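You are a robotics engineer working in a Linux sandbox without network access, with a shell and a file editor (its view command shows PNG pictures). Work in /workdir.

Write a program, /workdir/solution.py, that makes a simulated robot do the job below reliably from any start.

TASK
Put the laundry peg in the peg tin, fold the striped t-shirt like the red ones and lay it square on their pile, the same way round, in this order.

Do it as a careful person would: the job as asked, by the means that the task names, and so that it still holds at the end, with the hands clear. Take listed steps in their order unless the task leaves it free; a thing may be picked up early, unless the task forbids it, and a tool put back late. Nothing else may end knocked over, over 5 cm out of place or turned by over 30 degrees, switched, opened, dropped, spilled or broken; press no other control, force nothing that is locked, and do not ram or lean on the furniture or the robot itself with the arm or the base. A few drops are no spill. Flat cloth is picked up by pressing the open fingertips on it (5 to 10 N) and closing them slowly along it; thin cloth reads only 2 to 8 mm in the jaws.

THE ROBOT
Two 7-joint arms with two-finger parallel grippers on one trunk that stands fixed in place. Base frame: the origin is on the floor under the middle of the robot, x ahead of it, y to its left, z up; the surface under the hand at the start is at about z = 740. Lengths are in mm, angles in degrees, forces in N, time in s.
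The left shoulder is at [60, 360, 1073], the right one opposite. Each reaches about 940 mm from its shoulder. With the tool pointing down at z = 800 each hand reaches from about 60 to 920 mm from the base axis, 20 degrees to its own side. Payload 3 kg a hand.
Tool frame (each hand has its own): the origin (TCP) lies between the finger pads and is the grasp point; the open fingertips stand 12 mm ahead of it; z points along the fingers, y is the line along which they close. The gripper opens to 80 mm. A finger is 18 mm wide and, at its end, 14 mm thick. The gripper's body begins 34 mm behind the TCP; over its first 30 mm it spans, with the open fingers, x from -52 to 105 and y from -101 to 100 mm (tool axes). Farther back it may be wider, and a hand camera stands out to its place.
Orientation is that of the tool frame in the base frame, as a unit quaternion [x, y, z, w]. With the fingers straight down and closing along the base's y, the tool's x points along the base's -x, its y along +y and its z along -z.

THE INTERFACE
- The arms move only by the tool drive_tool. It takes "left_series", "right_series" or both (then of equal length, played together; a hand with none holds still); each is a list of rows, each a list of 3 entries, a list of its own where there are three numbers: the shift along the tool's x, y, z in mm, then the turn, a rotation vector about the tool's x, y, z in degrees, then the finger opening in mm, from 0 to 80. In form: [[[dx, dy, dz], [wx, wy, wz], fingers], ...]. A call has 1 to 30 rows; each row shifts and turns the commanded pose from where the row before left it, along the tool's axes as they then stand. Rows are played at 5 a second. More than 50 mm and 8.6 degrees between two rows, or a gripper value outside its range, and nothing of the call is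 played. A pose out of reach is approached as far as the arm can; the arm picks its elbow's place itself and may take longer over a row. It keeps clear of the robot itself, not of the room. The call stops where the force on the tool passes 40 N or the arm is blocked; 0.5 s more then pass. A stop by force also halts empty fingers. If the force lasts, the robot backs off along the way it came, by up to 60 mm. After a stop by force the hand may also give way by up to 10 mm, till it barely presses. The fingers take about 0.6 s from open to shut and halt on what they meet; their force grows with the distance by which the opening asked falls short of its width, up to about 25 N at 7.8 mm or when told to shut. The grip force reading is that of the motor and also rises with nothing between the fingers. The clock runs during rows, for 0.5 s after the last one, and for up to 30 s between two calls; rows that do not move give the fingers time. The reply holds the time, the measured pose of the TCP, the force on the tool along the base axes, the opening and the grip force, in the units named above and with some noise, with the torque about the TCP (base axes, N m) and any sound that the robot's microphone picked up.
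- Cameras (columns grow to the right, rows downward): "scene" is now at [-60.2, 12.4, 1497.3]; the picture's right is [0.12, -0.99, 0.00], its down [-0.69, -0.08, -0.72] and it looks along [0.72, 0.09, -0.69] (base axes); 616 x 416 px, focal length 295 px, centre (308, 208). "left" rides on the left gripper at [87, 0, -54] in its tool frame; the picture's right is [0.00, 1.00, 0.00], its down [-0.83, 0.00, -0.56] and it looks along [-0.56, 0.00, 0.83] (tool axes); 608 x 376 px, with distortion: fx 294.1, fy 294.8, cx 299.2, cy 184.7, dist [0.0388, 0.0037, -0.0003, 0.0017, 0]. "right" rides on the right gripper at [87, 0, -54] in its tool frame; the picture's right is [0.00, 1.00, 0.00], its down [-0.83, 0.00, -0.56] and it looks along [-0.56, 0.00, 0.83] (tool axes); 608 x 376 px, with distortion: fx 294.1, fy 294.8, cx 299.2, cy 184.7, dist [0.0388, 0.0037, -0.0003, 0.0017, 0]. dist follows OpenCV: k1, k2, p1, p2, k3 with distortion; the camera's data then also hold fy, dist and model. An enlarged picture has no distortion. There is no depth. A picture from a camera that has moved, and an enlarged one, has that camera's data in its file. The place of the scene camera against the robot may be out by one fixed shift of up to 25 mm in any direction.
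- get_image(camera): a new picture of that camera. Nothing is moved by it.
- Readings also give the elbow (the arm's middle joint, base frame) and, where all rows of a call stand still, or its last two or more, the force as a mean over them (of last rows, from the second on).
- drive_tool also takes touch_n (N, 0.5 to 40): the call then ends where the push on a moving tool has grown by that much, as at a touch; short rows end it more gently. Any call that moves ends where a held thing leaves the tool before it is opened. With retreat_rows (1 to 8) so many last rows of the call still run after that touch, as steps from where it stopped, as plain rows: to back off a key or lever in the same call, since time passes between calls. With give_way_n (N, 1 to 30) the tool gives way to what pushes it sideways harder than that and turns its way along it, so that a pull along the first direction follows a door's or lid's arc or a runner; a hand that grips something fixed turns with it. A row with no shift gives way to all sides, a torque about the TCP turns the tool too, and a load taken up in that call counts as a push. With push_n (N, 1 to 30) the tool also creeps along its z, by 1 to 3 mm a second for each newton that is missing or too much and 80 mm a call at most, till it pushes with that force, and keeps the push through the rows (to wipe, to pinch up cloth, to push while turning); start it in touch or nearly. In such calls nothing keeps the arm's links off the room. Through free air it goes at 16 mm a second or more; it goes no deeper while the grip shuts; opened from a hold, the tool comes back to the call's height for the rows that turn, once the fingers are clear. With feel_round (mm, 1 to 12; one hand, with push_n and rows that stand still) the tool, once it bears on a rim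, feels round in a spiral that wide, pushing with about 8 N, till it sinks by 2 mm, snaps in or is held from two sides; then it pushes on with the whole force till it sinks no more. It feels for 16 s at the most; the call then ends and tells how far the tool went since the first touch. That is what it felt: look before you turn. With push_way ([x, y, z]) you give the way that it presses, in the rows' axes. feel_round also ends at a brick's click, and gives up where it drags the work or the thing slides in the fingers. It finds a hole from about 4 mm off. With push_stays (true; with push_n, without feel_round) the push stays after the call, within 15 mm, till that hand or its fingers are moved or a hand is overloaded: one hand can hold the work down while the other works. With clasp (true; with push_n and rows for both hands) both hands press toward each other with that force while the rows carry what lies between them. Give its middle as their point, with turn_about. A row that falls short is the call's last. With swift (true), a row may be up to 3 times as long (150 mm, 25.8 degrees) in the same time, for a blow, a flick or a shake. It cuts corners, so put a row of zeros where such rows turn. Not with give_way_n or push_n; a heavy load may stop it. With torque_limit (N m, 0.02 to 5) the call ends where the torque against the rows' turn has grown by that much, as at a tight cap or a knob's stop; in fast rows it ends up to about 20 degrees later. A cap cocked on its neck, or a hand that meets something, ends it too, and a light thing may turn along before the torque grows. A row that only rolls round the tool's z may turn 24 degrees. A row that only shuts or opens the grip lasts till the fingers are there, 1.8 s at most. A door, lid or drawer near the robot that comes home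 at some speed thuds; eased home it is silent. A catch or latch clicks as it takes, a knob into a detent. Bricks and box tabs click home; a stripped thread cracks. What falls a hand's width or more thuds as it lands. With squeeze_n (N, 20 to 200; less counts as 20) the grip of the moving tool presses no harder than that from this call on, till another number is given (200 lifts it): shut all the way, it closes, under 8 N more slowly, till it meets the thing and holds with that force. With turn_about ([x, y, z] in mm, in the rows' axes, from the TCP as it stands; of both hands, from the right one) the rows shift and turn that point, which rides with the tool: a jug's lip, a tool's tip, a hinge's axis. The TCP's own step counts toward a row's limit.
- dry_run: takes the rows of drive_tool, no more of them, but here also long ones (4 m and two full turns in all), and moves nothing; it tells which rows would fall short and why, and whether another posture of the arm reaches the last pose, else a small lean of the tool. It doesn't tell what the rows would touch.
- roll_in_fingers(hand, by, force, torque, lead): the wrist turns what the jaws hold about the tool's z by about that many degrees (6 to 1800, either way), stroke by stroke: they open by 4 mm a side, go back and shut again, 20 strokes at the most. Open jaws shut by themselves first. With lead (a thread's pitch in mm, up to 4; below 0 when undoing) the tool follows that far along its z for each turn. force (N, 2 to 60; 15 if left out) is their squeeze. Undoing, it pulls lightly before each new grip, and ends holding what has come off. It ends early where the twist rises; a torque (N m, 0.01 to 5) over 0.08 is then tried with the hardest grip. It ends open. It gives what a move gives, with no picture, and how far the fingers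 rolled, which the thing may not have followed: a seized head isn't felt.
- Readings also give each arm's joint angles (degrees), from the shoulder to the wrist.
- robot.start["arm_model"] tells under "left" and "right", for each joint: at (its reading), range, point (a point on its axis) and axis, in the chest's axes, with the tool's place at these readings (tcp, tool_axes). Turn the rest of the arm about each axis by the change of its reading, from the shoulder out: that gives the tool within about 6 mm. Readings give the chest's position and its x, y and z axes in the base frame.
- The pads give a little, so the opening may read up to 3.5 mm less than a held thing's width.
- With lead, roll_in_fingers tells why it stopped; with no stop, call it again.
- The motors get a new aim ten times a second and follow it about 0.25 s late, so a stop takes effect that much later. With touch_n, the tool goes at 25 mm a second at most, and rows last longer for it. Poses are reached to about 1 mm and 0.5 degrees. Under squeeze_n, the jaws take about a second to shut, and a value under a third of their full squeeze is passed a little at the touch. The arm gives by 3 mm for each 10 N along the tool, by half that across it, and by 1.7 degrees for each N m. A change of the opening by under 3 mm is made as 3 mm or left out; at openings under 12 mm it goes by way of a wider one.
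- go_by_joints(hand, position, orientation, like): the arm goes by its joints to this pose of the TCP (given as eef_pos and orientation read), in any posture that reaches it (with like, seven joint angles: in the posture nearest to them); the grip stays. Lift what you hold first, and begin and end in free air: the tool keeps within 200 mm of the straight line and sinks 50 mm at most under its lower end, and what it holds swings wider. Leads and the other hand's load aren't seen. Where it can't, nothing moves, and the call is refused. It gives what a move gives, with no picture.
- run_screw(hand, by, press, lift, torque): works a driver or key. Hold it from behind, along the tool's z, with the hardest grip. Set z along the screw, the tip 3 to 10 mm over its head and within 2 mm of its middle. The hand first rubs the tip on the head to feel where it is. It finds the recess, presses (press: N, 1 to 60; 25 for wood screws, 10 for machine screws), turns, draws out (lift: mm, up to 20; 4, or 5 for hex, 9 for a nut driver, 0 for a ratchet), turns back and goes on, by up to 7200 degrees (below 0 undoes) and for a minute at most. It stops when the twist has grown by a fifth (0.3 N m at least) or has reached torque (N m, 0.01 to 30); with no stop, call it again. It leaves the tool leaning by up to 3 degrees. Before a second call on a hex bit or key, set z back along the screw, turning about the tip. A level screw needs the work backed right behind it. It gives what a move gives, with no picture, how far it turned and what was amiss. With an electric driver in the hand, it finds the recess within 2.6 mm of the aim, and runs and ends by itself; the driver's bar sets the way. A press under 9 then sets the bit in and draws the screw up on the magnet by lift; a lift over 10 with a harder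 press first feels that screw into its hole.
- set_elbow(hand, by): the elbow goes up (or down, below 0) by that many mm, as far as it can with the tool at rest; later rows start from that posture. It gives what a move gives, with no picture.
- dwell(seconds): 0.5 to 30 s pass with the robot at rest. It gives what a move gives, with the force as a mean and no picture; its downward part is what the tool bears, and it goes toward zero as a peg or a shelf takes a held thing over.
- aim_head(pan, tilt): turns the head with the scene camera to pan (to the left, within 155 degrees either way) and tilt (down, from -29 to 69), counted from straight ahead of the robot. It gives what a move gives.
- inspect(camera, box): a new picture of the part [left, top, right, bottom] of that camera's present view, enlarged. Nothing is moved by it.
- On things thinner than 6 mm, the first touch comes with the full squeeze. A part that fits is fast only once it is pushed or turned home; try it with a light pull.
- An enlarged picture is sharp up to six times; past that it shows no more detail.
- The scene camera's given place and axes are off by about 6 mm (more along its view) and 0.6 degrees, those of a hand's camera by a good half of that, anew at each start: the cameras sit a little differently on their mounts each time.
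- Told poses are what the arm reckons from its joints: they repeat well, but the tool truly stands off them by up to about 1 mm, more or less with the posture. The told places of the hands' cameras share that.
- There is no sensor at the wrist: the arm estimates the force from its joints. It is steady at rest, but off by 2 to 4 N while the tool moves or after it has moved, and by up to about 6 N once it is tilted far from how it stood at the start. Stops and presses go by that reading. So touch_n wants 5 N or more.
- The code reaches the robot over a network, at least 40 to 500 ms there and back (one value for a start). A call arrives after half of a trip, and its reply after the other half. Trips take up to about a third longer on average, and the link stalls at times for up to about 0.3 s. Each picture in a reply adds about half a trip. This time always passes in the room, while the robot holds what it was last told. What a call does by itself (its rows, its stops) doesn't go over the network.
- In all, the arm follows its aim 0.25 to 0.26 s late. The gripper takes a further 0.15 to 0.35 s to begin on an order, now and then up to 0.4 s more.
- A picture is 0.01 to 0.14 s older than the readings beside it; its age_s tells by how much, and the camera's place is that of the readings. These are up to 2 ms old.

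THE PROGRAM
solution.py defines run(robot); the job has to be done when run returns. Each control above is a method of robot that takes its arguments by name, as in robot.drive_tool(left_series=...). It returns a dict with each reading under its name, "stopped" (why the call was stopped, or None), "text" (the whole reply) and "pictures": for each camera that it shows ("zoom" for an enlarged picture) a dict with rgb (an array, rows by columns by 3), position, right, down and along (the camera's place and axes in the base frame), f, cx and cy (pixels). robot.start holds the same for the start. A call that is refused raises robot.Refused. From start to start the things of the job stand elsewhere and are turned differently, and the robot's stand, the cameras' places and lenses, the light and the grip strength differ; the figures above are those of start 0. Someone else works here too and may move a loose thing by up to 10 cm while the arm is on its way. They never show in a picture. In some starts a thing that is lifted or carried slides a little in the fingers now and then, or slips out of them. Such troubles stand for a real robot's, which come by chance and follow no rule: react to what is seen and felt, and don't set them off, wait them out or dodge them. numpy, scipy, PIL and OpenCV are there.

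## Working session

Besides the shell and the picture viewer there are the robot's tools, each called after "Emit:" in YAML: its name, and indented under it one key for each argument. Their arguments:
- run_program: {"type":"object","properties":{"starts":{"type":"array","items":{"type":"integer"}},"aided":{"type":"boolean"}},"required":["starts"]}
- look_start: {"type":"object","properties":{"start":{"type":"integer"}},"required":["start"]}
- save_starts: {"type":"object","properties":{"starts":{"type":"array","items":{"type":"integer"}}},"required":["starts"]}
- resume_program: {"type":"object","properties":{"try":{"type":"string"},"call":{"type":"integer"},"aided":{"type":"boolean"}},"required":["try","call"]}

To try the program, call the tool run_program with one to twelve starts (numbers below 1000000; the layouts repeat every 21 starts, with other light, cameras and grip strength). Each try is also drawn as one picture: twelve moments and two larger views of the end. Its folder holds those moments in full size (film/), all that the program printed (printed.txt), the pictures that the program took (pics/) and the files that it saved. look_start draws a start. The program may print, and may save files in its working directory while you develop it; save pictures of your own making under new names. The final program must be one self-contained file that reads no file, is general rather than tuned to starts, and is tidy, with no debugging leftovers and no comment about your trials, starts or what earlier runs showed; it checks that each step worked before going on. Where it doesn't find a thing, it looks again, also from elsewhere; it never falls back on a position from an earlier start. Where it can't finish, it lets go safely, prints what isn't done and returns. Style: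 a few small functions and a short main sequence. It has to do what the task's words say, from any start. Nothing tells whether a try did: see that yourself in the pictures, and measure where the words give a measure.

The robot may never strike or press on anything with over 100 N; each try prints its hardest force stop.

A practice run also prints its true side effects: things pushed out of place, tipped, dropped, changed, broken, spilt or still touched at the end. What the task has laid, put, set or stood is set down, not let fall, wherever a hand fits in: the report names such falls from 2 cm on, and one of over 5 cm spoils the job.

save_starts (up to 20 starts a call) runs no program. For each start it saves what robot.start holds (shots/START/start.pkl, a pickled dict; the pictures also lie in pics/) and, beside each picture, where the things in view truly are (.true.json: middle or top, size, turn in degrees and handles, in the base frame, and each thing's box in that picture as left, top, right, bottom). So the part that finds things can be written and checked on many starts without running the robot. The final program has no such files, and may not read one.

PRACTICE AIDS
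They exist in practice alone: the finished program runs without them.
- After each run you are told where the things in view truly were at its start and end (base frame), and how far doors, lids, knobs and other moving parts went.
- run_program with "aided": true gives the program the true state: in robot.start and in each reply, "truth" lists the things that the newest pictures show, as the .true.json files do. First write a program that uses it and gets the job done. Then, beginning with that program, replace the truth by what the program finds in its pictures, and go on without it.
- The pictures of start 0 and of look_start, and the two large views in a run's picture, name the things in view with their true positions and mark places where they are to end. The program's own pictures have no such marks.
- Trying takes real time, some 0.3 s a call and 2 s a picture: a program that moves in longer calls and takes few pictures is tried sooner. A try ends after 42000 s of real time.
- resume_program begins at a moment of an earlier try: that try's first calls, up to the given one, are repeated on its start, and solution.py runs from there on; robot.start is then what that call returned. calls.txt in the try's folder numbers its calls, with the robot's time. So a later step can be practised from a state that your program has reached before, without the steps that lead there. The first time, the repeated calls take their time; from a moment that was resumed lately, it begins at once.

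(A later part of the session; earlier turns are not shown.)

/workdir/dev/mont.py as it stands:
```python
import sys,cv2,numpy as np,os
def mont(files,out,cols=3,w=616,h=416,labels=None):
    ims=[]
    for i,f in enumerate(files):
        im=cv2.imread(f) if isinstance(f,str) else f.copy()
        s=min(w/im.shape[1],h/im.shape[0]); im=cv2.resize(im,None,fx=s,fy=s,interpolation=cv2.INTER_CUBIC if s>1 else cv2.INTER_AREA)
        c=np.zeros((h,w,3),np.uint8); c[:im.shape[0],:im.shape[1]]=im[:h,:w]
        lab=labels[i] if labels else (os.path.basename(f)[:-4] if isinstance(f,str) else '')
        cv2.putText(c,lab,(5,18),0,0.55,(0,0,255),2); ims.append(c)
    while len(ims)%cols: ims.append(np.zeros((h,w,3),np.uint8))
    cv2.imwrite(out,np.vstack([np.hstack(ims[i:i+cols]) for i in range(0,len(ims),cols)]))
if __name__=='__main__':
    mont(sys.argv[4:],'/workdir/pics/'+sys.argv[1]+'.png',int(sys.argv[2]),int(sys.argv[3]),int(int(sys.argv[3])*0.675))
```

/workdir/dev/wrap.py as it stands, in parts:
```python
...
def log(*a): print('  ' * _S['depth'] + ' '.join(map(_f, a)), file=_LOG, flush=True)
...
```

```bash
cd /workdir; sed -n '/stacking/,$p' src_F/d_job.py
```

```text
# ---------------------------------------------------------------- stacking

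def look_at_pile(arms, table, pile, level):
    return look_at(arms, 'right', pile.centre, 400, level, half=(250, 270), others={'left': aside(table, 'left')})


def find_pile(arms, table, guess):
    """The pile's top, with the heading of its collar end as the angle."""
    view = look_at_pile(arms, table, guess, TABLE + 34)
    box = find_box(view, view.footprint(view.red, 24), *FOLDED)
    if box is None:
        raise Trouble('the pile is not in view')
    u, v = Lie(box.centre, box.angle).own(np.stack([view.x, view.y], -1)).transpose(2, 0, 1)
    dark = np.maximum(0, blur(view.light, 7) - blur(view.light, 1))
    collar = [dark[(np.abs(u) < 40) & (np.abs(sign * v - 58) < 24)].mean()
              + 0.02 * np.mean(~view.red[(np.abs(u) < 30) & (np.abs(sign * v - box.length / 2 + 8) < 5)])
              for sign in (1, -1)]
    return box._replace(angle=wrap(box.angle + 180 * (collar[1] > collar[0])))


def slide_pile(arms, pile, to, top=PILE_TOP, force=10, step=14):
    """Press the open fingertips on the pile and draw it over the table."""
    hand, yaw = 'right', wrap(pile.angle, 180)
    start = on_table(hand, pile.centre, yaw)
    end = on_table(hand, to.centre, yaw + wrap(to.angle - pile.angle))
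    arms.travel({hand: [raised(start, top - TABLE + z, 80) for z in (100, 30, 6)]})
    arms.move({hand: [arms.now(hand)] * 5}, push_n=force)
    arms.move({hand: raised(end, arms.now(hand).place[2] - end.place[2])}, step=step, push_n=force)
    rise(arms, [hand])


def push_pile(arms, pile, side, distance, turn):
    """Push the pile along an arc, both fingertips at its foot; side is the heading of the push against the pile's."""
    def aim(share, back, up=0):
        centre = pile.centre + share * distance * way(pile.angle + side + share * turn / 2)
        toward = pile.angle + side + share * turn
        spot = centre - (FOLDED[int(side != 0)] / 2 + 14 + back) * way(toward)
        return Aim(np.append(spot, TABLE + 20 + up), upright(toward + 180, 40, toward), 80)
    above = Aim(aim(0, 30, 150).place, upright(90), 80)
    arms.travel({'right': [above, aim(0, 25, 120), aim(0, 25, 25)]})
    arms.move({'right': [aim(0, 20)] + [aim(share, 0) for share in np.linspace(0, 1, 4)]}, step=PUSH_STEP)
    arms.travel({'right': [aim(1, 30), aim(1, 35, 120), above._replace(place=aim(1, 35, 150).place)]})
    return pile._replace(centre=pile.centre + distance * way(pile.angle + side + turn / 2), angle=pile.angle + turn)


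PUSH_STEP = 20


def push_pile_to(arms, pile, to):
    """One push from its side and one from its near end, which share the turn."""
    turn, share = wrap(to.angle - pile.angle), 0.5
    for _ in range(6):
        ways = way(pile.angle + np.array([share * turn / 2 - 90, (1 + share) * turn / 2]))
        across, ahead = np.linalg.solve(ways, to.centre - pile.centre)
        share = abs(across) / (abs(across) + max(ahead, 0) + 1)
    if across > 12:
        pile = push_pile(arms, pile, -90, across, share * turn)
    if ahead > 12:
        push_pile(arms, pile, 0, ahead, (1 - share) * turn)


def carry_to_pile(arms, packet, pile, collar_on_top):
    """Lift the folded shirt by its crease, turn its collar half the pile's way and draw it down onto the pile."""
    far, inset = 'right' if collar_on_top else 'left', 26
    spots = pinch_right_end(arms, packet, far, inset, 36)
    start, axis = (spots['left'] + spots['right']) / 2, heading(spots[far] - spots[OTHER[far]])
    end, across = pile.centre + (inset - 6 - packet.length / 2) * way(pile.angle), pile.angle + 90 * SIDE[far]
    hang = packet.length - inset

    def aims(middle, axis, z, opening=None):
        places = {hand: np.append(middle + half * way(axis), z + TIPS)
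                  for hand, half in ((far, APART / 2), (OTHER[far], -APART / 2))}
        return {hand: aim._replace(opening=opening) for hand, aim in side_by_side(far, places).items()}

    def over(run, up, opening=None):
        return aims(end + run * way(pile.angle), across, PILE_TOP + up, opening)
    top, turn = end + (hang + 25) * way(pile.angle), wrap(across - axis)
    arms.carry(in_turn(aims(start + [0, 30], axis, TABLE + 100), aims(start + [0, 20], axis + 0.25 * turn, TABLE + 195),
                       aims(0.75 * start + 0.25 * top, axis + 0.55 * turn, PILE_TOP + hang + 25),
                       over(hang + 25, hang + 22)), step=30, rest=4)
    peek(arms, far)
    arms.carry(in_turn(over(hang - 8, hang - 25), over(hang / 2, hang / 2 - 12), over(35, 32), over(0, 14)), step=28)
    gap = 18 + max(map(arms.width, SIDE))
    arms.move(in_turn(*[over(0, 12, gap)] * 3, over(-26, 12), over(-36, 100)), step=35)


def peek(arms, hand):
    pass


def lay_on_pile(arms, table, collar_on_top):
    view = look_down(arms, table, 400, TABLE + 16)
    packet = outline_of(view, view.shirt(), 90)
    if abs(packet.length - FOLDED[0]) > 35 or abs(packet.width - FOLDED[1]) > 35:
        raise Trouble('the shirt is not folded neatly')
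    home = find_pile(arms, table, table.pile)
    near = Box(np.array([min(table.edge + 122, 645), min(-240, packet.centre[1] - packet.length / 2 - 160)]), *FOLDED, 15)
    slide_pile(arms, home, near)
    pile = find_pile(arms, table, near)
    carry_to_pile(arms, packet, pile, collar_on_top)
    laid = find_laid(arms, table, pile)
    return_pile(arms, pile, home)
    find_laid(arms, table, home)


def return_pile(arms, pile, home):
    push_pile_to(arms, pile, home)


def find_laid(arms, table, pile):
    view = look_at_pile(arms, table, pile, PILE_TOP + 14)
    return outline_of(view, view.footprint(view.shirt(), 12), pile.angle)


def fold_and_stack(arms, table):
    for _ in range(ATTEMPTS):
        try:
            return lay_on_pile(arms, table, fold_in_half(arms, table, fold_sides(arms, table)))
        except Trouble as trouble:
            print('shirt:', trouble)
            let_go(arms, table)
    raise Trouble('the shirt is not folded on the pile')


ATTEMPTS = 4


def run(robot):
    arms = Arms(robot)
    try:
        table = Table(arms)
        put_peg_in_tin(arms, table)
        table.middle = table.free_middle()
        fold_and_stack(arms, table)
    except Trouble as trouble:
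        print('Not done:', trouble)
    park(arms)
```

```bash
cd /workdir; ls runs/010_start0 | tr '\n' ' '; cat runs/010_start0/printed.txt; tail -5 runs/010_start0/calls.txt; for d in runs/01[0-7]_*; do echo $d $(grep -c . $d/log.txt) $(grep -o '> [a-z_]*' $d/log.txt | sort -u | grep -E 'half|pile|packet|lay_f' | tr -d '>' | tr '\n' ' ') $(tail -1 $d/printed.txt); done
```

```text
calls.txt film film.png log.txt pics printed.txt solution.py v01_.pkl v01_.png v02_.pkl v02_.png v03_seek_peg.pkl v03_seek_peg.png v04_pick_peg.pkl v04_pick_peg.png v05_pick_peg.pkl v05_pick_peg.png v06_bring_peg_to_tin.pkl v06_bring_peg_to_tin.png v07_bring_peg_to_tin.pkl v07_bring_peg_to_tin.png v08_peg_in_tin.pkl v08_peg_in_tin.png v09_.pkl v09_.png v10_take_far_corner.pkl v10_take_far_corner.png v11_.pkl v11_.png v12_take_far_corner.pkl v12_take_far_corner.png v13_hang_taut.pkl v13_hang_taut.png v14_regrip.pkl v14_regrip.png v15_hang_taut.pkl v15_hang_taut.png v15z_laid64.png v16_fold_sides.pkl v16_fold_sides.png v17_take_far_corner.pkl v17_take_far_corner.png v18_hang_taut.pkl v18_hang_taut.png v19_regrip.pkl v19_regrip.png v20_hang_taut.pkl v20_hang_taut.png v20z_laid90.png v21_fold_sides.pkl v21_fold_sides.png v22_fold_in_half.pkl v22_fold_in_half.png v23_find_pile.pkl v23_find_pile.png v24_lay_on_pile.pkl v24_lay_on_pile.png v24z_peek113.png v25_lay_on_pile.pkl v25_lay_on_pile.png Tue Dec 29 11:48:18 2026
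shirt: stopped in row 6 (right hand): the held thing left the tool; the commanded pose is now the measured one
pile [ 752. -342.  223.  182.   27.] laid [ 764. -345.  237.  223.   19.]
sim time 272.2
115 266.1 s drive_tool
116 267.8 s drive_tool
117 269.8 s drive_tool
118 270.0 s get_image
119 272.2 s drive_tool
runs/010_start0 215 find_pile fold_in_half lay_on_pile sim time 272.2
runs/010_start1 210 sim time 271.7
runs/010_start10 236 sim time 276.1
runs/010_start13 246 sim time 271.1
runs/010_start15 181 sim time 206.9
runs/010_start2 212 sim time 258.5
runs/010_start3 118 sim time 130.8
runs/010_start4 222 sim time 270.1
runs/010_start5 229 sim time 270.4
runs/010_start7 238 sim time 271.4
runs/010_start8 171 sim time 186.3
runs/010_start9 126 sim time 139.2
runs/011_start0 0 sim time 0.0
runs/012_start0 13 sim time 1.9
runs/012_start1 13 sim time 1.8
runs/012_start10 24 sim time 48.1
runs/012_start11 24 sim time 48.0
runs/012_start2 22 sim time 45.0
runs/012_start3 24 sim time 51.7
runs/012_start5 24 sim time 50.9
runs/012_start6 23 sim time 50.8
runs/012_start7 22 sim time 47.1
runs/012_start8 24 sim time 45.7
runs/013_start0 26 find_pile sim time 16.9
runs/013_start2 26 find_pile sim time 16.3
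runs/013_start7 25 find_pile sim time 17.3
runs/014_start0 38 find_pile sim time 32.3
runs/014_start1 68 sim time 143.9
runs/014_start10 68 sim time 129.0
runs/014_start15 44 find_pile sim time 21.4
runs/014_start2 38 find_pile sim time 30.2
runs/014_start3 68 sim time 141.9
runs/014_start4 59 sim time 123.1
runs/014_start5 64 sim time 134.0
runs/014_start6 68 sim time 151.6
runs/014_start7 47 find_pile sim time 26.1
runs/014_start8 53 sim time 96.2
runs/014_start9 68 sim time 143.8
runs/015_start0 42 sim time 69.2
runs/015_start1 42 sim time 70.4
runs/015_start10 38 sim time 60.7
runs/015_start13 44 sim time 74.8
runs/015_start16 56 find_pile push_pile slide_pile sim time 18.2
runs/015_start2 42 sim time 61.6
runs/015_start3 56 find_pile push_pile slide_pile sim time 18.0
runs/015_start4 42 sim time 77.5
runs/015_start5 81 sim time 143.9
runs/015_start6 90 sim time 147.6
runs/015_start7 45 sim time 71.9
runs/015_start9 37 sim time 77.8
runs/016_start16 58 find_pile push_pile slide_pile sim time 23.1
runs/016_start3 58 find_pile push_pile slide_pile sim time 23.1
runs/016_start5 1 sim time 1.8
runs/017_start0 129 sim time 242.0
runs/017_start1 133 sim time 259.6
runs/017_start10 128 sim time 216.4
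runs/017_start11 129 sim time 232.3
runs/017_start15 46 find_pile slide_pile sim time 13.3
runs/017_start17 63 find_pile push_pile slide_pile sim time 30.0
runs/017_start2 127 sim time 212.9
runs/017_start3 133 sim time 242.3
runs/017_start4 127 sim time 219.8
runs/017_start6 132 sim time 274.5
runs/017_start7 128 sim time 217.8
runs/017_start9 128 sim time 235.1
```

```bash
cd /workdir; d=runs/010_start0; python dev/mont.py m1 3 600 $d/v21_fold_sides.png $d/v22_fold_in_half.png $d/v23_find_pile.png $d/v24_lay_on_pile.png $d/v24z_peek113.png $d/v25_lay_on_pile.png; sed -n '/fold_in_half/,$p' $d/log.txt | cut -c1-230 | head -50; which gcc cc g++ clang; python -c "import numba" ; python -c "import mujoco"; pip list 2>/dev/null | head -50
```

```text
> fold_in_half . . 88.64
  #98 t222.1 r6117 swift L[628, 25, 1172] F[1, 0, 0] w79.6 g0 R[471, -425, 1021] F[0, 1, 1] w79.9 g0 
    truth (618.00,47.00,748.00) ((696.00,-163.00,754.00),(563.00,-158.00,770.00),(505.00,139.00,735.00),(705.00,195.00,756.00)) neck (604.00,239.00,742.00) open 0.53 top 781.00 {c:((556.00,-164.00,766.00),(730.00,-163.00,742.00),(
    view v22_fold_in_half
  < outline_of ([622.2, 38.4],421.80,201.01,92.05)
  #100 t223.8 r6124 swift R[470, -426, 1019] F[0, 0, 2] w79.9 g0 
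  #101 t226.6 r6142 swift L[630, -156, 768] F[1, -2, 0] w79.6 g0 
  #102 t231.8 r6260 push_n L[630, -156, 755] F[0, 2, 8] w4.7 g25 
  #103 t235.4 r6337 L[618, 208, 777] F[0, 0, 1] w4.7 g25 
  #104 t237.8 r6388 push_n L[618, 208, 772] F[-1, 0, 3] w79.6 g0 
  #105 t239.3 r6415 L[617, 207, 882] F[1, 0, -1] w79.6 g0 
< fold_in_half 92.05
> lay_on_pile . . 92.05
  > find_pile . .
    #106 t242.2 r6426 swift L[470, 474, 1021] F[1, 0, 1] w79.6 g0 R[751, -346, 1070] F[-2, 1, 1] w79.9 g0 
      truth (616.00,142.00,754.00) ((636.00,181.00,773.00),(649.00,106.00,771.00),(505.00,148.00,734.00),(708.00,200.00,753.00)) neck (607.00,245.00,742.00) open 0.26 top 797.00 {c:((525.00,53.00,757.00),(708.00,73.00,752.00),(708
      view v23_find_pile
    < find_box ([752.3, -341.6],222.71,181.57,26.57)
  < find_pile ([752.3, -341.6],222.71,181.57,26.57)
  #108 t245.0 r6434 swift L[638, 24, 1070] F[2, -1, -1] w79.6 g0 R[470, -426, 1021] F[1, 2, -2] w79.9 g0 
    truth (616.00,142.00,754.00) ((636.00,181.00,773.00),(649.00,106.00,771.00),(505.00,148.00,734.00),(708.00,200.00,753.00)) neck (607.00,245.00,742.00) open 0.26 top 797.00 {c:((525.00,53.00,757.00),(708.00,73.00,752.00),(708.0
    view v24_lay_on_pile
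  < outline_of ([618.6, 148.5],204.00,194.00,90.00)
  #110 t247.5 r6442 swift L[469, 475, 1020] F[0, 0, 0] w79.6 g0 
  #111 t250.2 r6455 swift R[698, 61, 778] F[-1, 0, 3] w56.0 g0 
  #112 t254.6 r6549 push_n R[699, 61, 764] F[-1, -1, 6] w3.8 g25 
  #113 t261.9 r6694 R[885, -380, 1076] F[0, 2, 0] w3.6 g25 
    truth (886.00,-362.00,912.00) ((901.00,-298.00,883.00),(831.00,-302.00,783.00),(800.00,-336.00,788.00),(952.00,-343.00,919.00)) neck (923.00,-348.00,841.00) open 0.13 top 1073.00 {c:((830.00,-453.00,839.00),(981.00,-369.00,880
  #115 t266.1 r6776 R[639, -309, 808] F[0, 1, 1] w3.4 g25 
  #116 t267.8 r6809 R[637, -309, 918] F[0, 2, 1] w31.3 g0 
  #117 t269.8 r6812 swift L[470, 475, 1020] F[0, 1, 1] w79.6 g0 R[742, -342, 1069] F[-1, 0, -1] w79.9 g0 
    truth (773.00,-327.00,797.00) ((820.00,-278.00,790.00),(829.00,-303.00,783.00),(798.00,-334.00,783.00),(787.00,-247.00,804.00)) neck (861.00,-332.00,816.00) open 0.27 top 824.00 {c:((811.00,-457.00,771.00),(889.00,-370.00,815.
    view v25_lay_on_pile
  < outline_of ([764.2, -345.4],237.36,223.13,19.06)
#119 t272.2 r6818 swift L[379, 520, 1100] F[0, 0, 1] w79.6 g0 R[380, -520, 1101] F[1, 0, 0] w79.9 g0 which: no gcc in (/usr/local/sbin:/usr/local/bin:/usr/sbin:/usr/bin:/sbin:/bin)
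which: no cc in (/usr/local/sbin:/usr/local/bin:/usr/sbin:/usr/bin:/sbin:/bin)
which: no g++ in (/usr/local/sbin:/usr/local/bin:/usr/sbin:/usr/bin:/sbin:/bin)
which: no clang in (/usr/local/sbin:/usr/local/bin:/usr/sbin:/usr/bin:/sbin:/bin)
Traceback (most recent call last):
  File "<string>", line 1, in <module>
    import numba
ModuleNotFoundError: No module named 'numba'
```

View /workdir/pics/m1.png

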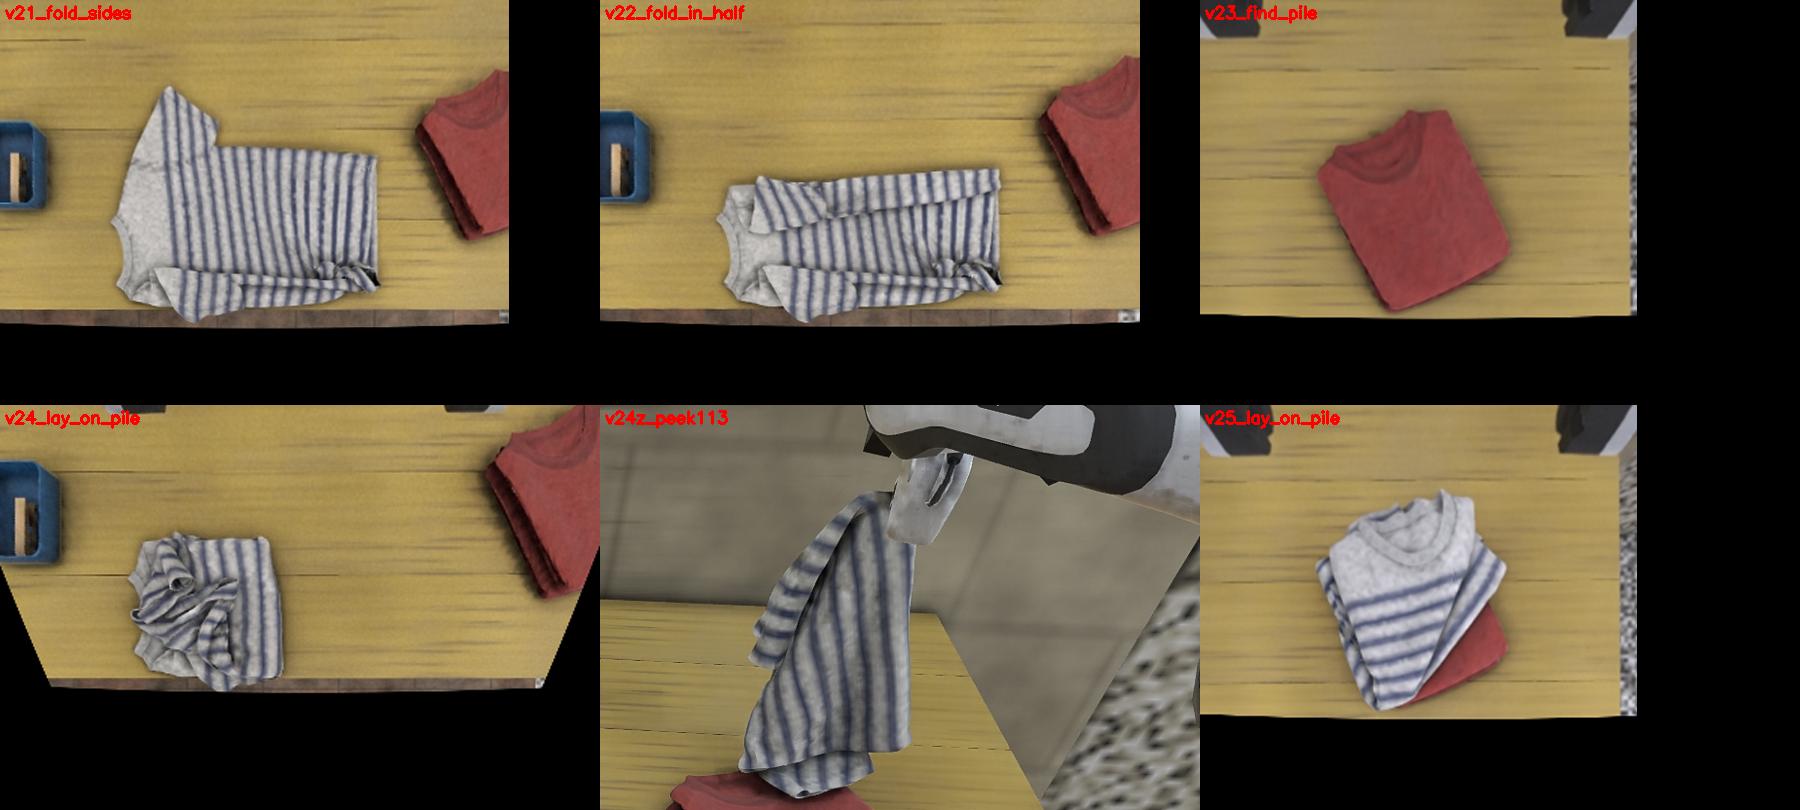

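```bash
cd /workdir; cat > dev/lays.py <<'E'
import sys,re,glob,os,cv2,numpy as np
sys.path.insert(0,'dev'); from mont import mont
files,labels=[],[]
for d in sys.argv[3:]:
    hang=''
    for line in open(d+'/log.txt'):
        s=line.strip()
        m=re.match(r'< hang_taut Hang\(span (\d+) mis [\d.]+ (\[\[.*\]\]) depth \d+ front (\w)',s)
        if m: hang=f"{m[1]} {m[2].replace(' ','')} {m[3]}"
        if s.startswith('view') and 'fold_sides' in s:
            im=cv2.imread(f'{d}/{s.split()[1]}.png'); h,w=im.shape[:2]
            files.append(im[20:250,50:350]); labels.append(d.split('start')[-1]+s.split()[1][:3]+' '+hang)
a,b=map(int,sys.argv[2].split(':'))
print(len(files))
ims=[]
for f,l in list(zip(files,labels))[a:b]:
    f=cv2.resize(f,None,fx=1.2,fy=1.2,interpolation=cv2.INTER_CUBIC); cv2.putText(f,l,(3,14),0,0.45,(255,255,255),1); ims.append(f)
while len(ims)%5: ims.append(ims[0]*0)
cv2.imwrite('pics/'+sys.argv[1]+'.png',np.vstack([np.hstack(ims[i:i+5]) for i in range(0,len(ims),5)]))
E
python dev/lays.py m1 0:25 runs/019_start2[1245] runs/019_start28 runs/019_start3[0167]
```

```text
28
```

View /workdir/pics/m1.png

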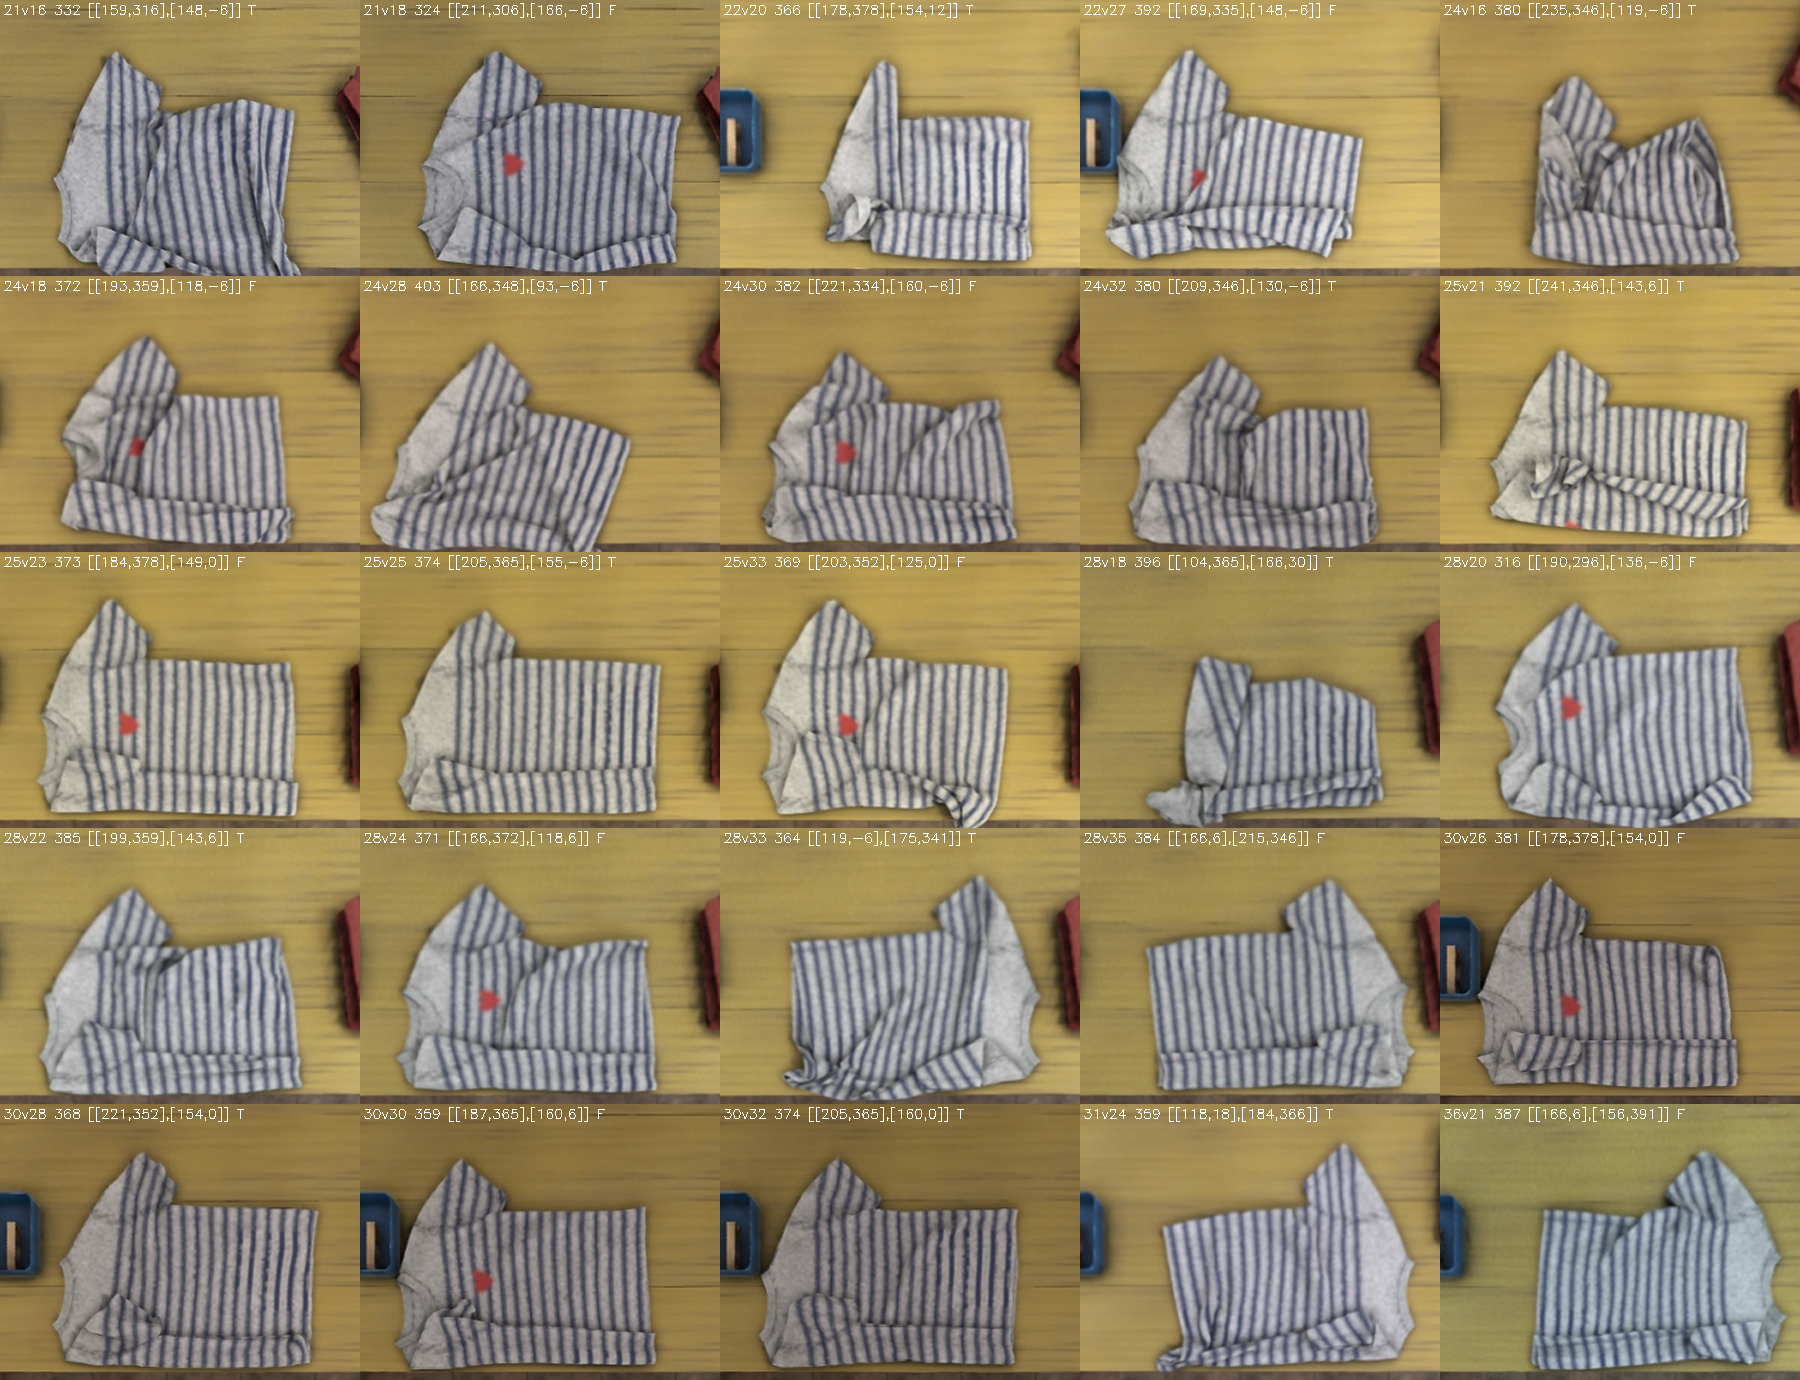

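```bash
cd /workdir; sed -n '/^def fold_in_half/,/^def fold_and_stack/p' runs/010_start0/solution.py | head -120; for d in runs/019_*; do grep -B0 -A5 '> pinch_far_side' $d/log.txt | grep -E '#|!' | sed -E 's/ q\[[^]]*\]//g' | awk -v d=$d '/push_n/{print substr(d,15), p; print "   ", $0} {p=$0}' | cut -c1-200; done | head -120
```

```text
def fold_in_half(arms, table, angle):
    view = look_down(arms, table, 500, TABLE + 8)
    strip = outline_of(view, view.shirt(), angle)
    if strip.length < 390 or strip.width > 250:
        raise Trouble('the sides are not folded neatly')
    start, end = (strip.centre + v * way(strip.angle) for v in (16 - strip.length / 2, strip.length / 2 - 42))
    hand = min(SIDE, key=lambda h: max(np.linalg.norm(spot - shoulder(h)[:2]) for spot in (start, end)))
    yaw = free_yaw(hand, (start, end), [strip.angle + 90 * (not GATHER)] * 2)[0]
    arms.travel({OTHER[hand]: aside(table, OTHER[hand])})
    arms.pinch({hand: on_table(hand, start, yaw)}, 80 if GATHER else 40, height=16)
    path = (0.04, 40), (0.42, 165), (0.58, 175), (0.95, 55), (1, 30)
    arms.carry({hand: [in_air(hand, np.append(start + share * (end - start), TABLE + TIPS + z), yaw, most=18)
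                       for share, z in path]}, step=40)
    if GATHER:
        spread_fingers(arms, hand)
    rise(arms, [hand])
    return strip.angle


# ---------------------------------------------------------------- stacking

def look_at_pile(arms, table, level):
    return look_at(arms, 'right', table.pile.centre, 400, level, half=(250, 270), others={'left': aside(table, 'left')})


def find_pile(arms, table):
    """The pile's top, with the heading of its collar end as the angle."""
    view = look_at_pile(arms, table, TABLE + 34)
    box = find_box(view, view.footprint(view.red, 24), 229, 189)
    if box is None:
        raise Trouble('the pile is not in view')
    u, v = Lie(box.centre, box.angle).own(np.stack([view.x, view.y], -1)).transpose(2, 0, 1)
    dark = np.maximum(0, blur(view.light, 7) - blur(view.light, 1))
    collar = [dark[(np.abs(u) < 40) & (np.abs(sign * v - 58) < 24)].mean()
              + 0.02 * np.mean(~view.red[(np.abs(u) < 30) & (np.abs(sign * v - box.length / 2 + 8) < 5)])
              for sign in (1, -1)]
    return box._replace(angle=wrap(box.angle + 180 * (collar[1] > collar[0])))


def lay_on_pile(arms, table, angle):
    hand = 'right'
    pile = table.pile = find_pile(arms, table)
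    view = look_down(arms, table, 400, TABLE + 14)
    packet = outline_of(view, view.shirt(), angle)
    lie = Lie(packet.centre, packet.angle)
    own = np.array([lie.far * (packet.width / 2 - 16) * (CARRY == 'corner'), (22 if CARRY == 'gather' else 15) - packet.length / 2])
    start, end = lie.place(own), Lie(pile.centre, pile.angle).place(own * [-1, 1])
    ahead, trailing = unit(packet.centre - start), unit(pile.centre - end)
    across = 90 * (CARRY != 'gather')
    yaw, new_yaw = free_yaw(hand, (start, end), (heading(ahead) + across, heading(-trailing) + across))
    arms.travel({'left': aside(table, 'left')})
    arms.pinch({hand: on_table(hand, start, yaw)}, 80 if CARRY == 'gather' else 56, height=26)
    length, top = 2 * np.linalg.norm(own) + 20, TABLE + 42 + TIPS
    lift = [np.append(start + 20 * ahead, TABLE + 70), np.append(start + 0.6 * length * ahead, top + length + 20)]
    lay = [np.append(end + run * trailing, top + rise) for run, rise in
           ((length, length + 25), (length - 10, length - 5), (45, 50), (0, 14))]
    between = in_air(hand, (lift[-1] + lay[0]) / 2, yaw + wrap(new_yaw - yaw) / 2)
    arms.carry({hand: [in_air(hand, place, yaw) for place in lift] + [between, in_air(hand, lay[0], new_yaw)]}, step=35)
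    peek(arms, hand)
    arms.carry({hand: [in_air(hand, place, new_yaw) for place in lay[1:]]}, step=35)
    if CARRY == 'gather':
        spread_fingers(arms, hand)
    rise(arms, [hand])
    view = look_at_pile(arms, table, TABLE + 56)
    laid = outline_of(view, view.footprint(view.shirt(), 12), pile.angle)
    print('pile', np.round(np.hstack(pile)), 'laid', np.round(np.hstack(laid)))


def peek(arms, hand):
    pass


def fold_and_stack(arms, table):
21     #66 t167.9 r3607 swift L[822,165,762] F[1,2,0] w28.4 g0 R[773,-137,762] F[2,1,0] w27.5 g0 
        #67 t170.4 r3682 push_n L[809,165,755] F[1,1,5] w2.5 g8 R[760,-135,755] F[3,0,5] w3.1 g19 
21     #78 t194.3 r4238 swift L[824,133,762] F[2,1,0] w28.4 g0 R[764,-182,763] F[0,1,3] w27.5 g0 
        #79 t196.9 r4301 push_n L[811,131,756] F[1,1,6] w0.0 g2 R[750,-179,756] F[0,2,3] w2.5 g21 
22     #80 t153.1 r2786 swift L[821,38,759] F[-2,-1,1] w28.1 g0 R[761,-224,762] F[0,1,1] w27.7 g0 
        #81 t155.5 r2867 push_n L[809,41,757] F[-1,-3,6] w0.0 g32 R[748,-223,756] F[2,0,4] w2.3 g44 
22     #117 t248.3 r5343 swift L[833,123,763] F[0,-1,1] w28.3 g0 R[734,-176,762] F[0,2,1] w27.8 g0 
        #118 t250.7 r5411 push_n L[819,122,757] F[0,0,5] w0.0 g6 R[720,-173,756] F[1,0,2] w2.0 g44 
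23     #80 t166.0 r2558 swift L[799,90,762] F[0,-1,-1] w27.5 g0 R[747,-211,763] F[0,0,-1] w28.2 g0 
        #81 t168.9 r2655 push_n L[786,86,755] F[-1,-1,7] w2.2 g20 R[734,-210,755] F[1,2,6] w4.5 g7 
23     #92 t194.8 r3216 swift L[815,110,760] F[-1,0,-1] w27.8 g0 R[764,-190,762] F[0,-1,0] w27.5 g0 
        #93 t197.3 r3279 push_n L[801,109,756] F[0,-1,6] w2.2 g20 R[750,-191,755] F[0,0,4] w2.2 g14 
23     #103 t222.2 r4039 swift L[772,102,762] F[-1,-2,1] w28.2 g0 R[751,-170,761] F[0,0,1] w27.8 g0 
        #104 t224.7 r4104 push_n L[760,106,755] F[0,-1,4] w1.9 g8 R[738,-172,755] F[2,-3,6] w3.2 g11 
23     #115 t256.8 r4777 swift L[807,108,764] F[-2,0,0] w27.5 g0 R[770,-169,762] F[-1,-1,2] w27.8 g0 
        #116 t259.2 r4838 push_n L[794,110,756] F[0,-1,9] w2.6 g18 R[757,-171,755] F[1,-2,6] w2.6 g8 
23     #127 t290.8 r5554 swift L[773,95,763] F[1,-1,0] w27.5 g0 R[770,-173,762] F[-1,-1,-1] w27.8 g0 
        #128 t293.7 r5633 push_n L[760,96,756] F[1,-1,2] w2.2 g16 R[758,-175,755] F[0,-1,5] w3.8 g23 
23     #138 t316.6 r6113 swift L[772,91,761] F[0,-2,1] w28.5 g0 R[748,-215,762] F[-1,-2,0] w28.2 g0 
        #139 t319.1 r6184 push_n L[759,95,756] F[-1,1,5] w2.6 g9 R[733,-215,755] F[1,-2,4] w3.5 g24 
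24     #62 t115.1 r2397 swift L[782,107,763] F[1,0,1] w28.2 g0 R[747,-122,762] F[0,0,1] w27.6 g0 
        #63 t117.7 r2474 push_n L[769,108,756] F[1,0,7] w1.9 g13 R[734,-127,754] F[0,0,5] w3.7 g22 
24     #73 t140.1 r2915 swift L[816,92,762] F[2,1,-2] w28.2 g0 R[752,-148,762] F[0,0,2] w28.5 g0 
        #74 t142.4 r2974 push_n L[804,94,756] F[0,0,7] w1.2 g1 R[738,-149,755] F[0,0,5] w2.5 g30 
24     #129 t284.0 r6396 swift L[798,114,761] F[2,-1,1] w28.2 g0 R[687,-134,762] F[-1,-1,1] w27.9 g0 
        #130 t286.9 r6472 push_n L[785,117,755] F[3,-1,6] w2.2 g11 R[674,-129,755] F[-1,1,6] w2.5 g30 
24     #140 t310.5 r6897 swift L[781,118,760] F[3,0,0] w27.9 g0 R[739,-151,761] F[-1,1,1] w28.5 g0 
        #141 t313.1 r6952 push_n L[768,118,756] F[2,1,7] w2.5 g30 R[724,-152,755] F[0,0,6] w3.1 g13 
24     #151 t335.6 r7299 swift L[778,97,762] F[1,0,0] w27.6 g0 R[726,-161,761] F[0,0,1] w27.6 g0 
        #152 t337.9 r7353 push_n L[766,97,754] F[1,0,8] w2.2 g30 R[713,-161,755] F[1,0,6] w2.2 g18 
25     #87 t166.8 r3292 swift L[789,119,762] F[2,-2,0] w28.3 g0 R[717,-194,761] F[0,0,2] w28.3 g0 
        #88 t169.1 r3370 push_n L[776,119,755] F[1,0,6] w2.2 g10 R[703,-192,755] F[1,0,4] w2.5 g27 
25     #99 t191.7 r3922 swift L[838,141,762] F[-1,-2,0] w27.4 g0 R[772,-169,762] F[1,0,3] w27.8 g0 
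        #100 t194.0 r3989 push_n L[825,141,758] F[1,-1,5] w1.8 g22 R[757,-170,756] F[2,0,2] w3.1 g26 
25     #110 t215.0 r4402 swift L[824,126,762] F[0,-1,-1] w28.5 g0 R[770,-186,763] F[1,0,2] w28.1 g0 
        #111 t217.3 r4470 push_n L[811,128,757] F[-1,-1,4] w0.0 g5 R[757,-186,757] F[1,0,3] w2.2 g26 
28     #73 t122.2 r2312 swift L[735,97,761] F[2,1,0] w27.9 g0 R[706,-175,762] F[2,-1,1] w27.6 g0 
        #74 t124.5 r2389 push_n L[722,93,754] F[2,1,5] w1.9 g29 R[692,-172,756] F[2,0,-1] w2.2 g44 
28     #84 t144.5 r2822 swift L[832,108,762] F[2,0,0] w28.5 g0 R[795,-181,761] F[0,-1,-2] w27.9 g0 
        #85 t146.8 r2899 push_n L[819,108,757] F[2,0,4] w2.5 g18 R[783,-181,755] F[4,0,10] w2.2 g44 
28     #95 t167.4 r3315 swift L[817,112,761] F[0,1,0] w28.2 g0 R[771,-153,761] F[1,-2,-1] w27.9 g0 
        #96 t169.6 r3374 push_n L[804,114,757] F[1,-1,6] w2.5 g21 R[758,-154,755] F[0,2,6] w2.2 g44 
28     #106 t191.4 r3839 swift L[820,128,760] F[2,1,0] w28.2 g0 R[769,-163,762] F[2,0,-1] w28.2 g0 
        #107 t193.7 r3921 push_n L[808,128,756] F[0,2,7] w4.7 g0 R[756,-162,754] F[2,0,7] w2.2 g44 
28     #151 t297.4 r6635 swift L[768,164,763] F[2,1,-1] w28.2 g0 R[833,-158,762] F[2,-2,0] w27.9 g0 
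        #152 t299.7 r6699 push_n L[755,163,754] F[1,1,5] w2.2 g44 R[819,-156,757] F[3,-1,4] w1.9 g17 
28     #162 t319.8 r7068 swift L[761,171,759] F[0,1,0] w28.2 g0 R[828,-140,761] F[1,0,-1] w28.2 g0 
        #163 t322.1 r7120 push_n L[747,169,756] F[2,0,5] w1.9 g44 R[815,-139,757] F[-1,0,6] w2.2 g15 
30     #117 t250.0 r6338 swift L[837,122,763] F[0,-1,0] w28.0 g0 R[763,-173,763] F[0,-2,0] w28.2 g0 
        #118 t252.3 r6395 push_n L[826,122,756] F[0,-3,7] w2.0 g38 R[749,-173,755] F[2,-1,4] w3.2 g36 
30     #128 t273.0 r6798 swift L[840,65,762] F[-2,-2,-1] w28.0 g0 R[788,-238,762] F[0,-1,0] w28.2 g0 
        #129 t275.2 r6846 push_n L[829,64,757] F[-1,-3,3] w2.8 g38 R[775,-236,755] F[0,-1,5] w2.0 g37 
30     #139 t295.7 r7197 swift L[828,133,762] F[1,-2,-1] w28.0 g0 R[787,-185,763] F[0,0,1] w28.2 g0 
        #140 t297.9 r7245 push_n L[816,132,756] F[-2,-3,6] w2.2 g21 R[773,-185,755] F[0,1,3] w2.0 g36 
30     #150 t318.7 r7573 swift L[832,108,761] F[-1,-2,-1] w28.5 g0 R[786,-206,763] F[0,0,-1] w28.2 g0 
        #151 t321.1 r7623 push_n L[820,108,756] F[-2,-2,7] w2.0 g19 R[774,-206,755] F[2,-1,6] w2.0 g37 
31     #113 t311.4 r7792 swift L[761,144,761] F[-2,2,1] w27.9 g0 R[852,-168,762] F[-4,0,0] w28.1 g0 
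        #114 t314.1 r7845 push_n L[748,140,755] F[-2,0,6] w2.3 g28 R[840,-167,756] F[-4,0,4] w0.0 g21 
34     #78 t142.7 r2742 swift L[794,164,762] F[0,0,1] w28.0 g0 R[748,-121,762] F[2,0,1] w27.8 g0 
        #79 t144.9 r2805 push_n L[782,165,754] F[0,0,9] w2.3 g16 R[734,-120,755] F[2,1,5] w2.2 g37 
34     #89 t165.5 r3228 swift L[819,144,761] F[1,0,-1] w28.0 g0 R[768,-131,763] F[1,0,1] w27.7 g0 
        #90 t168.1 r3305 push_n L[806,146,756] F[-1,1,6] w2.0 g37 R[754,-131,755] F[3,-1,4] w2.2 g35 
34     #100 t188.5 r3753 swift L[819,128,761] F[0,0,1] w28.2 g0 R[775,-136,760] F[2,-3,2] w28.0 g0 
        #101 t190.9 r3822 push_n L[807,130,756] F[-3,2,6] w2.4 g14 R[761,-136,754] F[2,-1,6] w2.5 g37 
34     #111 t211.2 r4258 swift L[817,140,763] F[-1,-1,-1] w27.6 g0 R[766,-153,763] F[2,0,0] w27.6 g0 
        #112 t213.4 r4318 push_n L[804,140,754] F[-2,1,6] w1.9 g35 R[753,-153,755] F[1,-1,6] w2.5 g37 
34     #122 t235.4 r4779 swift L[800,158,762] F[-1,0,0] w28.0 g0 R[782,-131,763] F[1,-1,1] w27.7 g0 
        #123 t237.6 r4834 push_n L[788,162,754] F[0,1,8] w2.5 g19 R[768,-131,756] F[2,-1,1] w2.2 g37 
34     #133 t257.7 r5235 swift L[810,150,762] F[-1,0,0] w28.0 g0 R[776,-125,761] F[0,0,3] w28.2 g0 
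        #134 t260.4 r5305 push_n L[797,152,755] F[1,1,5] w2.2 g37 R[762,-127,755] F[1,-1,2] w2.5 g37 
34     #144 t280.9 r5714 swift L[783,157,762] F[0,1,-1] w28.0 g0 R[780,-140,764] F[0,0,2] w27.8 g0 
        #145 t283.6 r5779 push_n L[771,159,755] F[2,-1,6] w3.0 g9 R[766,-140,757] F[2,0,1] w2.4 g37 
34     #156 t311.1 r6350 swift L[780,168,762] F[1,1,0] w28.2 g0 R[776,-141,761] F[0,-1,2] w28.3 g0 
        #157 t313.3 r6404 push_n L[767,171,756] F[0,2,7] w3.2 g18 R[762,-141,756] F[2,0,5] w2.2 g37 
34     #167 t334.6 r6789 swift L[805,153,761] F[-2,0,0] w27.7 g0 R[774,-137,762] F[2,0,1] w27.8 g0 
        #168 t336.9 r6842 push_n L[793,157,754] F[-1,1,6] w2.2 g37 R[760,-136,755] F[2,0,4] w2.9 g37 
36     #87 t173.9 r3999 swift L[783,112,762] F[0,2,0] w28.5 g0 R[843,-177,763] F[1,0,3] w28.5 g0 
        #88 t176.3 r4058 push_n L[770,111,754] F[0,0,7] w2.1 g39 R[829,-178,757] F[0,1,5] w0.0 g5 
36     #132 t286.3 r6778 swift L[830,150,761] F[-1,0,-1] w27.9 g0 R[765,-157,762] F[-3,-2,0] w28.5 g0 
        #133 t288.7 r6835 push_n L[818,150,757] F[-1,0,9] w2.1 g16 R[752,-155,755] F[-1,-1,7] w2.1 g39 
36     #143 t310.2 r7183 swift L[817,124,764] F[0,0,1] w28.5 g0 R[772,-172,762] F[0,0,0] w27.6 g0 
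        #144 t312.7 r7233 push_n L[804,125,756] F[0,1,8] w2.1 g39 R[759,-172,755] F[0,1,6] w2.4 g39 
37     #64 t146.2 r3219 swift L[820,120,762] F[0,0,1] w28.1 g0 R[764,-191,763] F[0,0,1] w28.2 g0 
        #65 t148.7 r3302 push_n L[807,117,756] F[-2,1,6] w0.0 g32 R[751,-189,755] F[2,0,4] w2.4 g42 
```

```bash
cd /workdir; for d in runs/019_start30 runs/019_start36; do sed -n '/> fold_in_half/,/fold_in_half [TFi]/p' $d/log.txt | grep -v truth | cut -c1-250; done; python dev/mont.py m1 3 600 runs/019_start36/v32_fold_sides.png runs/019_start36/v33_fold_in_half.png runs/019_start36/v34_pinch_corner.png
```

```text
> fold_in_half . . 88.89
  #154 t327.7 r7735 swift L[469,425,1020] F[0,-1,0] w80.0 g0 q[-6,-19,-3,148,-1,52,-53] R[631,-25,1153] F[-1,-1,0] w80.0 g0 q[3,31,38,68,-13,94,38] 
    view v33_fold_in_half
  < outline_of ([633.7, -11.7],422.00,208.00,90.00)
  #156 t330.7 r7744 swift L[380,519,1100] F[0,-2,0] w80.0 g0 q[-21,-36,-4,148,-3,68,-24] R[383,-520,1098] F[-1,-1,-1] w80.0 g0 q[-30,-35,3,148,2,67,-29] 
  > pinch_right_end . ([633.7, -11.7],422.00,208.00,90.00) right 25 32
    #157 t333.8 r7753 swift L[560,-83,882] F[-1,-1,-2] w80.0 g0 q[21,31,20,113,-37,21,40] R[708,-345,881] F[-1,-2,0] w80.0 g0 q[-13,43,18,82,-11,77,8] 
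    #158 t335.5 r7760 swift L[559,-213,774] F[-1,-1,-2] w31.5 g0 q[37,56,14,84,-39,26,46] R[709,-214,774] F[0,-1,0] w31.8 g0 q[-1,57,18,75,-12,70,18] 
    #159 t338.2 r7811 push_n L[567,-202,758] F[0,0,7] w1.8 g37 q[37,58,13,84,-40,24,46] R[703,-198,760] F[-1,-2,2] w2.2 g37 q[0,58,18,75,-12,68,19] 
  < pinch_right_end {r:[708.7, -197.7],l:[558.7, -197.7]}
  #160 t342.5 r7896 L[556,118,774] F[0,-1,-1] w1.5 g37 q[17,33,0,130,-55,-5,42] R[708,110,787] F[0,-1,1] w2.2 g38 q[13,76,45,54,-51,59,53] 
  #161 t345.1 r7938 L[558,150,874] F[-1,0,-3] w19.5 g0 q[14,18,-2,140,-57,-9,40] R[708,151,875] F[0,-1,0] w19.2 g0 q[11,76,61,52,-65,65,57] 
< fold_in_half False
> fold_in_half . . 87.89
  #147 t320.0 r7340 swift L[468,448,1019] F[0,1,0] w79.5 g0 q[-5,-19,-7,147,-3,52,-55] R[628,-1,1155] F[0,0,1] w80.1 g0 q[5,34,40,64,-15,96,41] 
    view v33_fold_in_half
  < outline_of ([631.1, 14.0],419.41,195.64,89.67)
  #149 t322.8 r7349 swift L[380,520,1100] F[0,1,1] w79.5 g0 q[-17,-36,-8,148,-5,68,-22] R[381,-520,1098] F[-1,1,0] w80.1 g0 q[-32,-35,5,148,4,67,-30] 
  > pinch_right_end . ([631.1, 14.0],419.41,195.64,89.67) right 25 32
    #150 t325.8 r7357 swift L[558,-56,882] F[1,2,1] w79.5 g0 q[22,28,16,118,-33,18,35] R[704,-319,880] F[0,-1,1] w80.1 g0 q[-13,44,21,83,-13,77,12] 
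    #151 t328.1 r7377 swift L[555,-185,775] F[0,1,0] w31.8 g0 q[38,52,10,92,-36,21,45] R[706,-187,774] F[1,0,0] w31.8 g0 q[-1,58,20,74,-13,70,20] 
    #152 t330.9 r7437 push_n L[560,-173,762] F[0,1,0] w0.6 g39 q[38,53,8,93,-36,19,44] R[702,-171,763] F[-1,1,0] w0.0 g30 q[1,59,20,74,-13,69,21] 
    !  pinch_right_end it slipped out of the fingers
  !  fold_in_half it slipped out of the fingers
```

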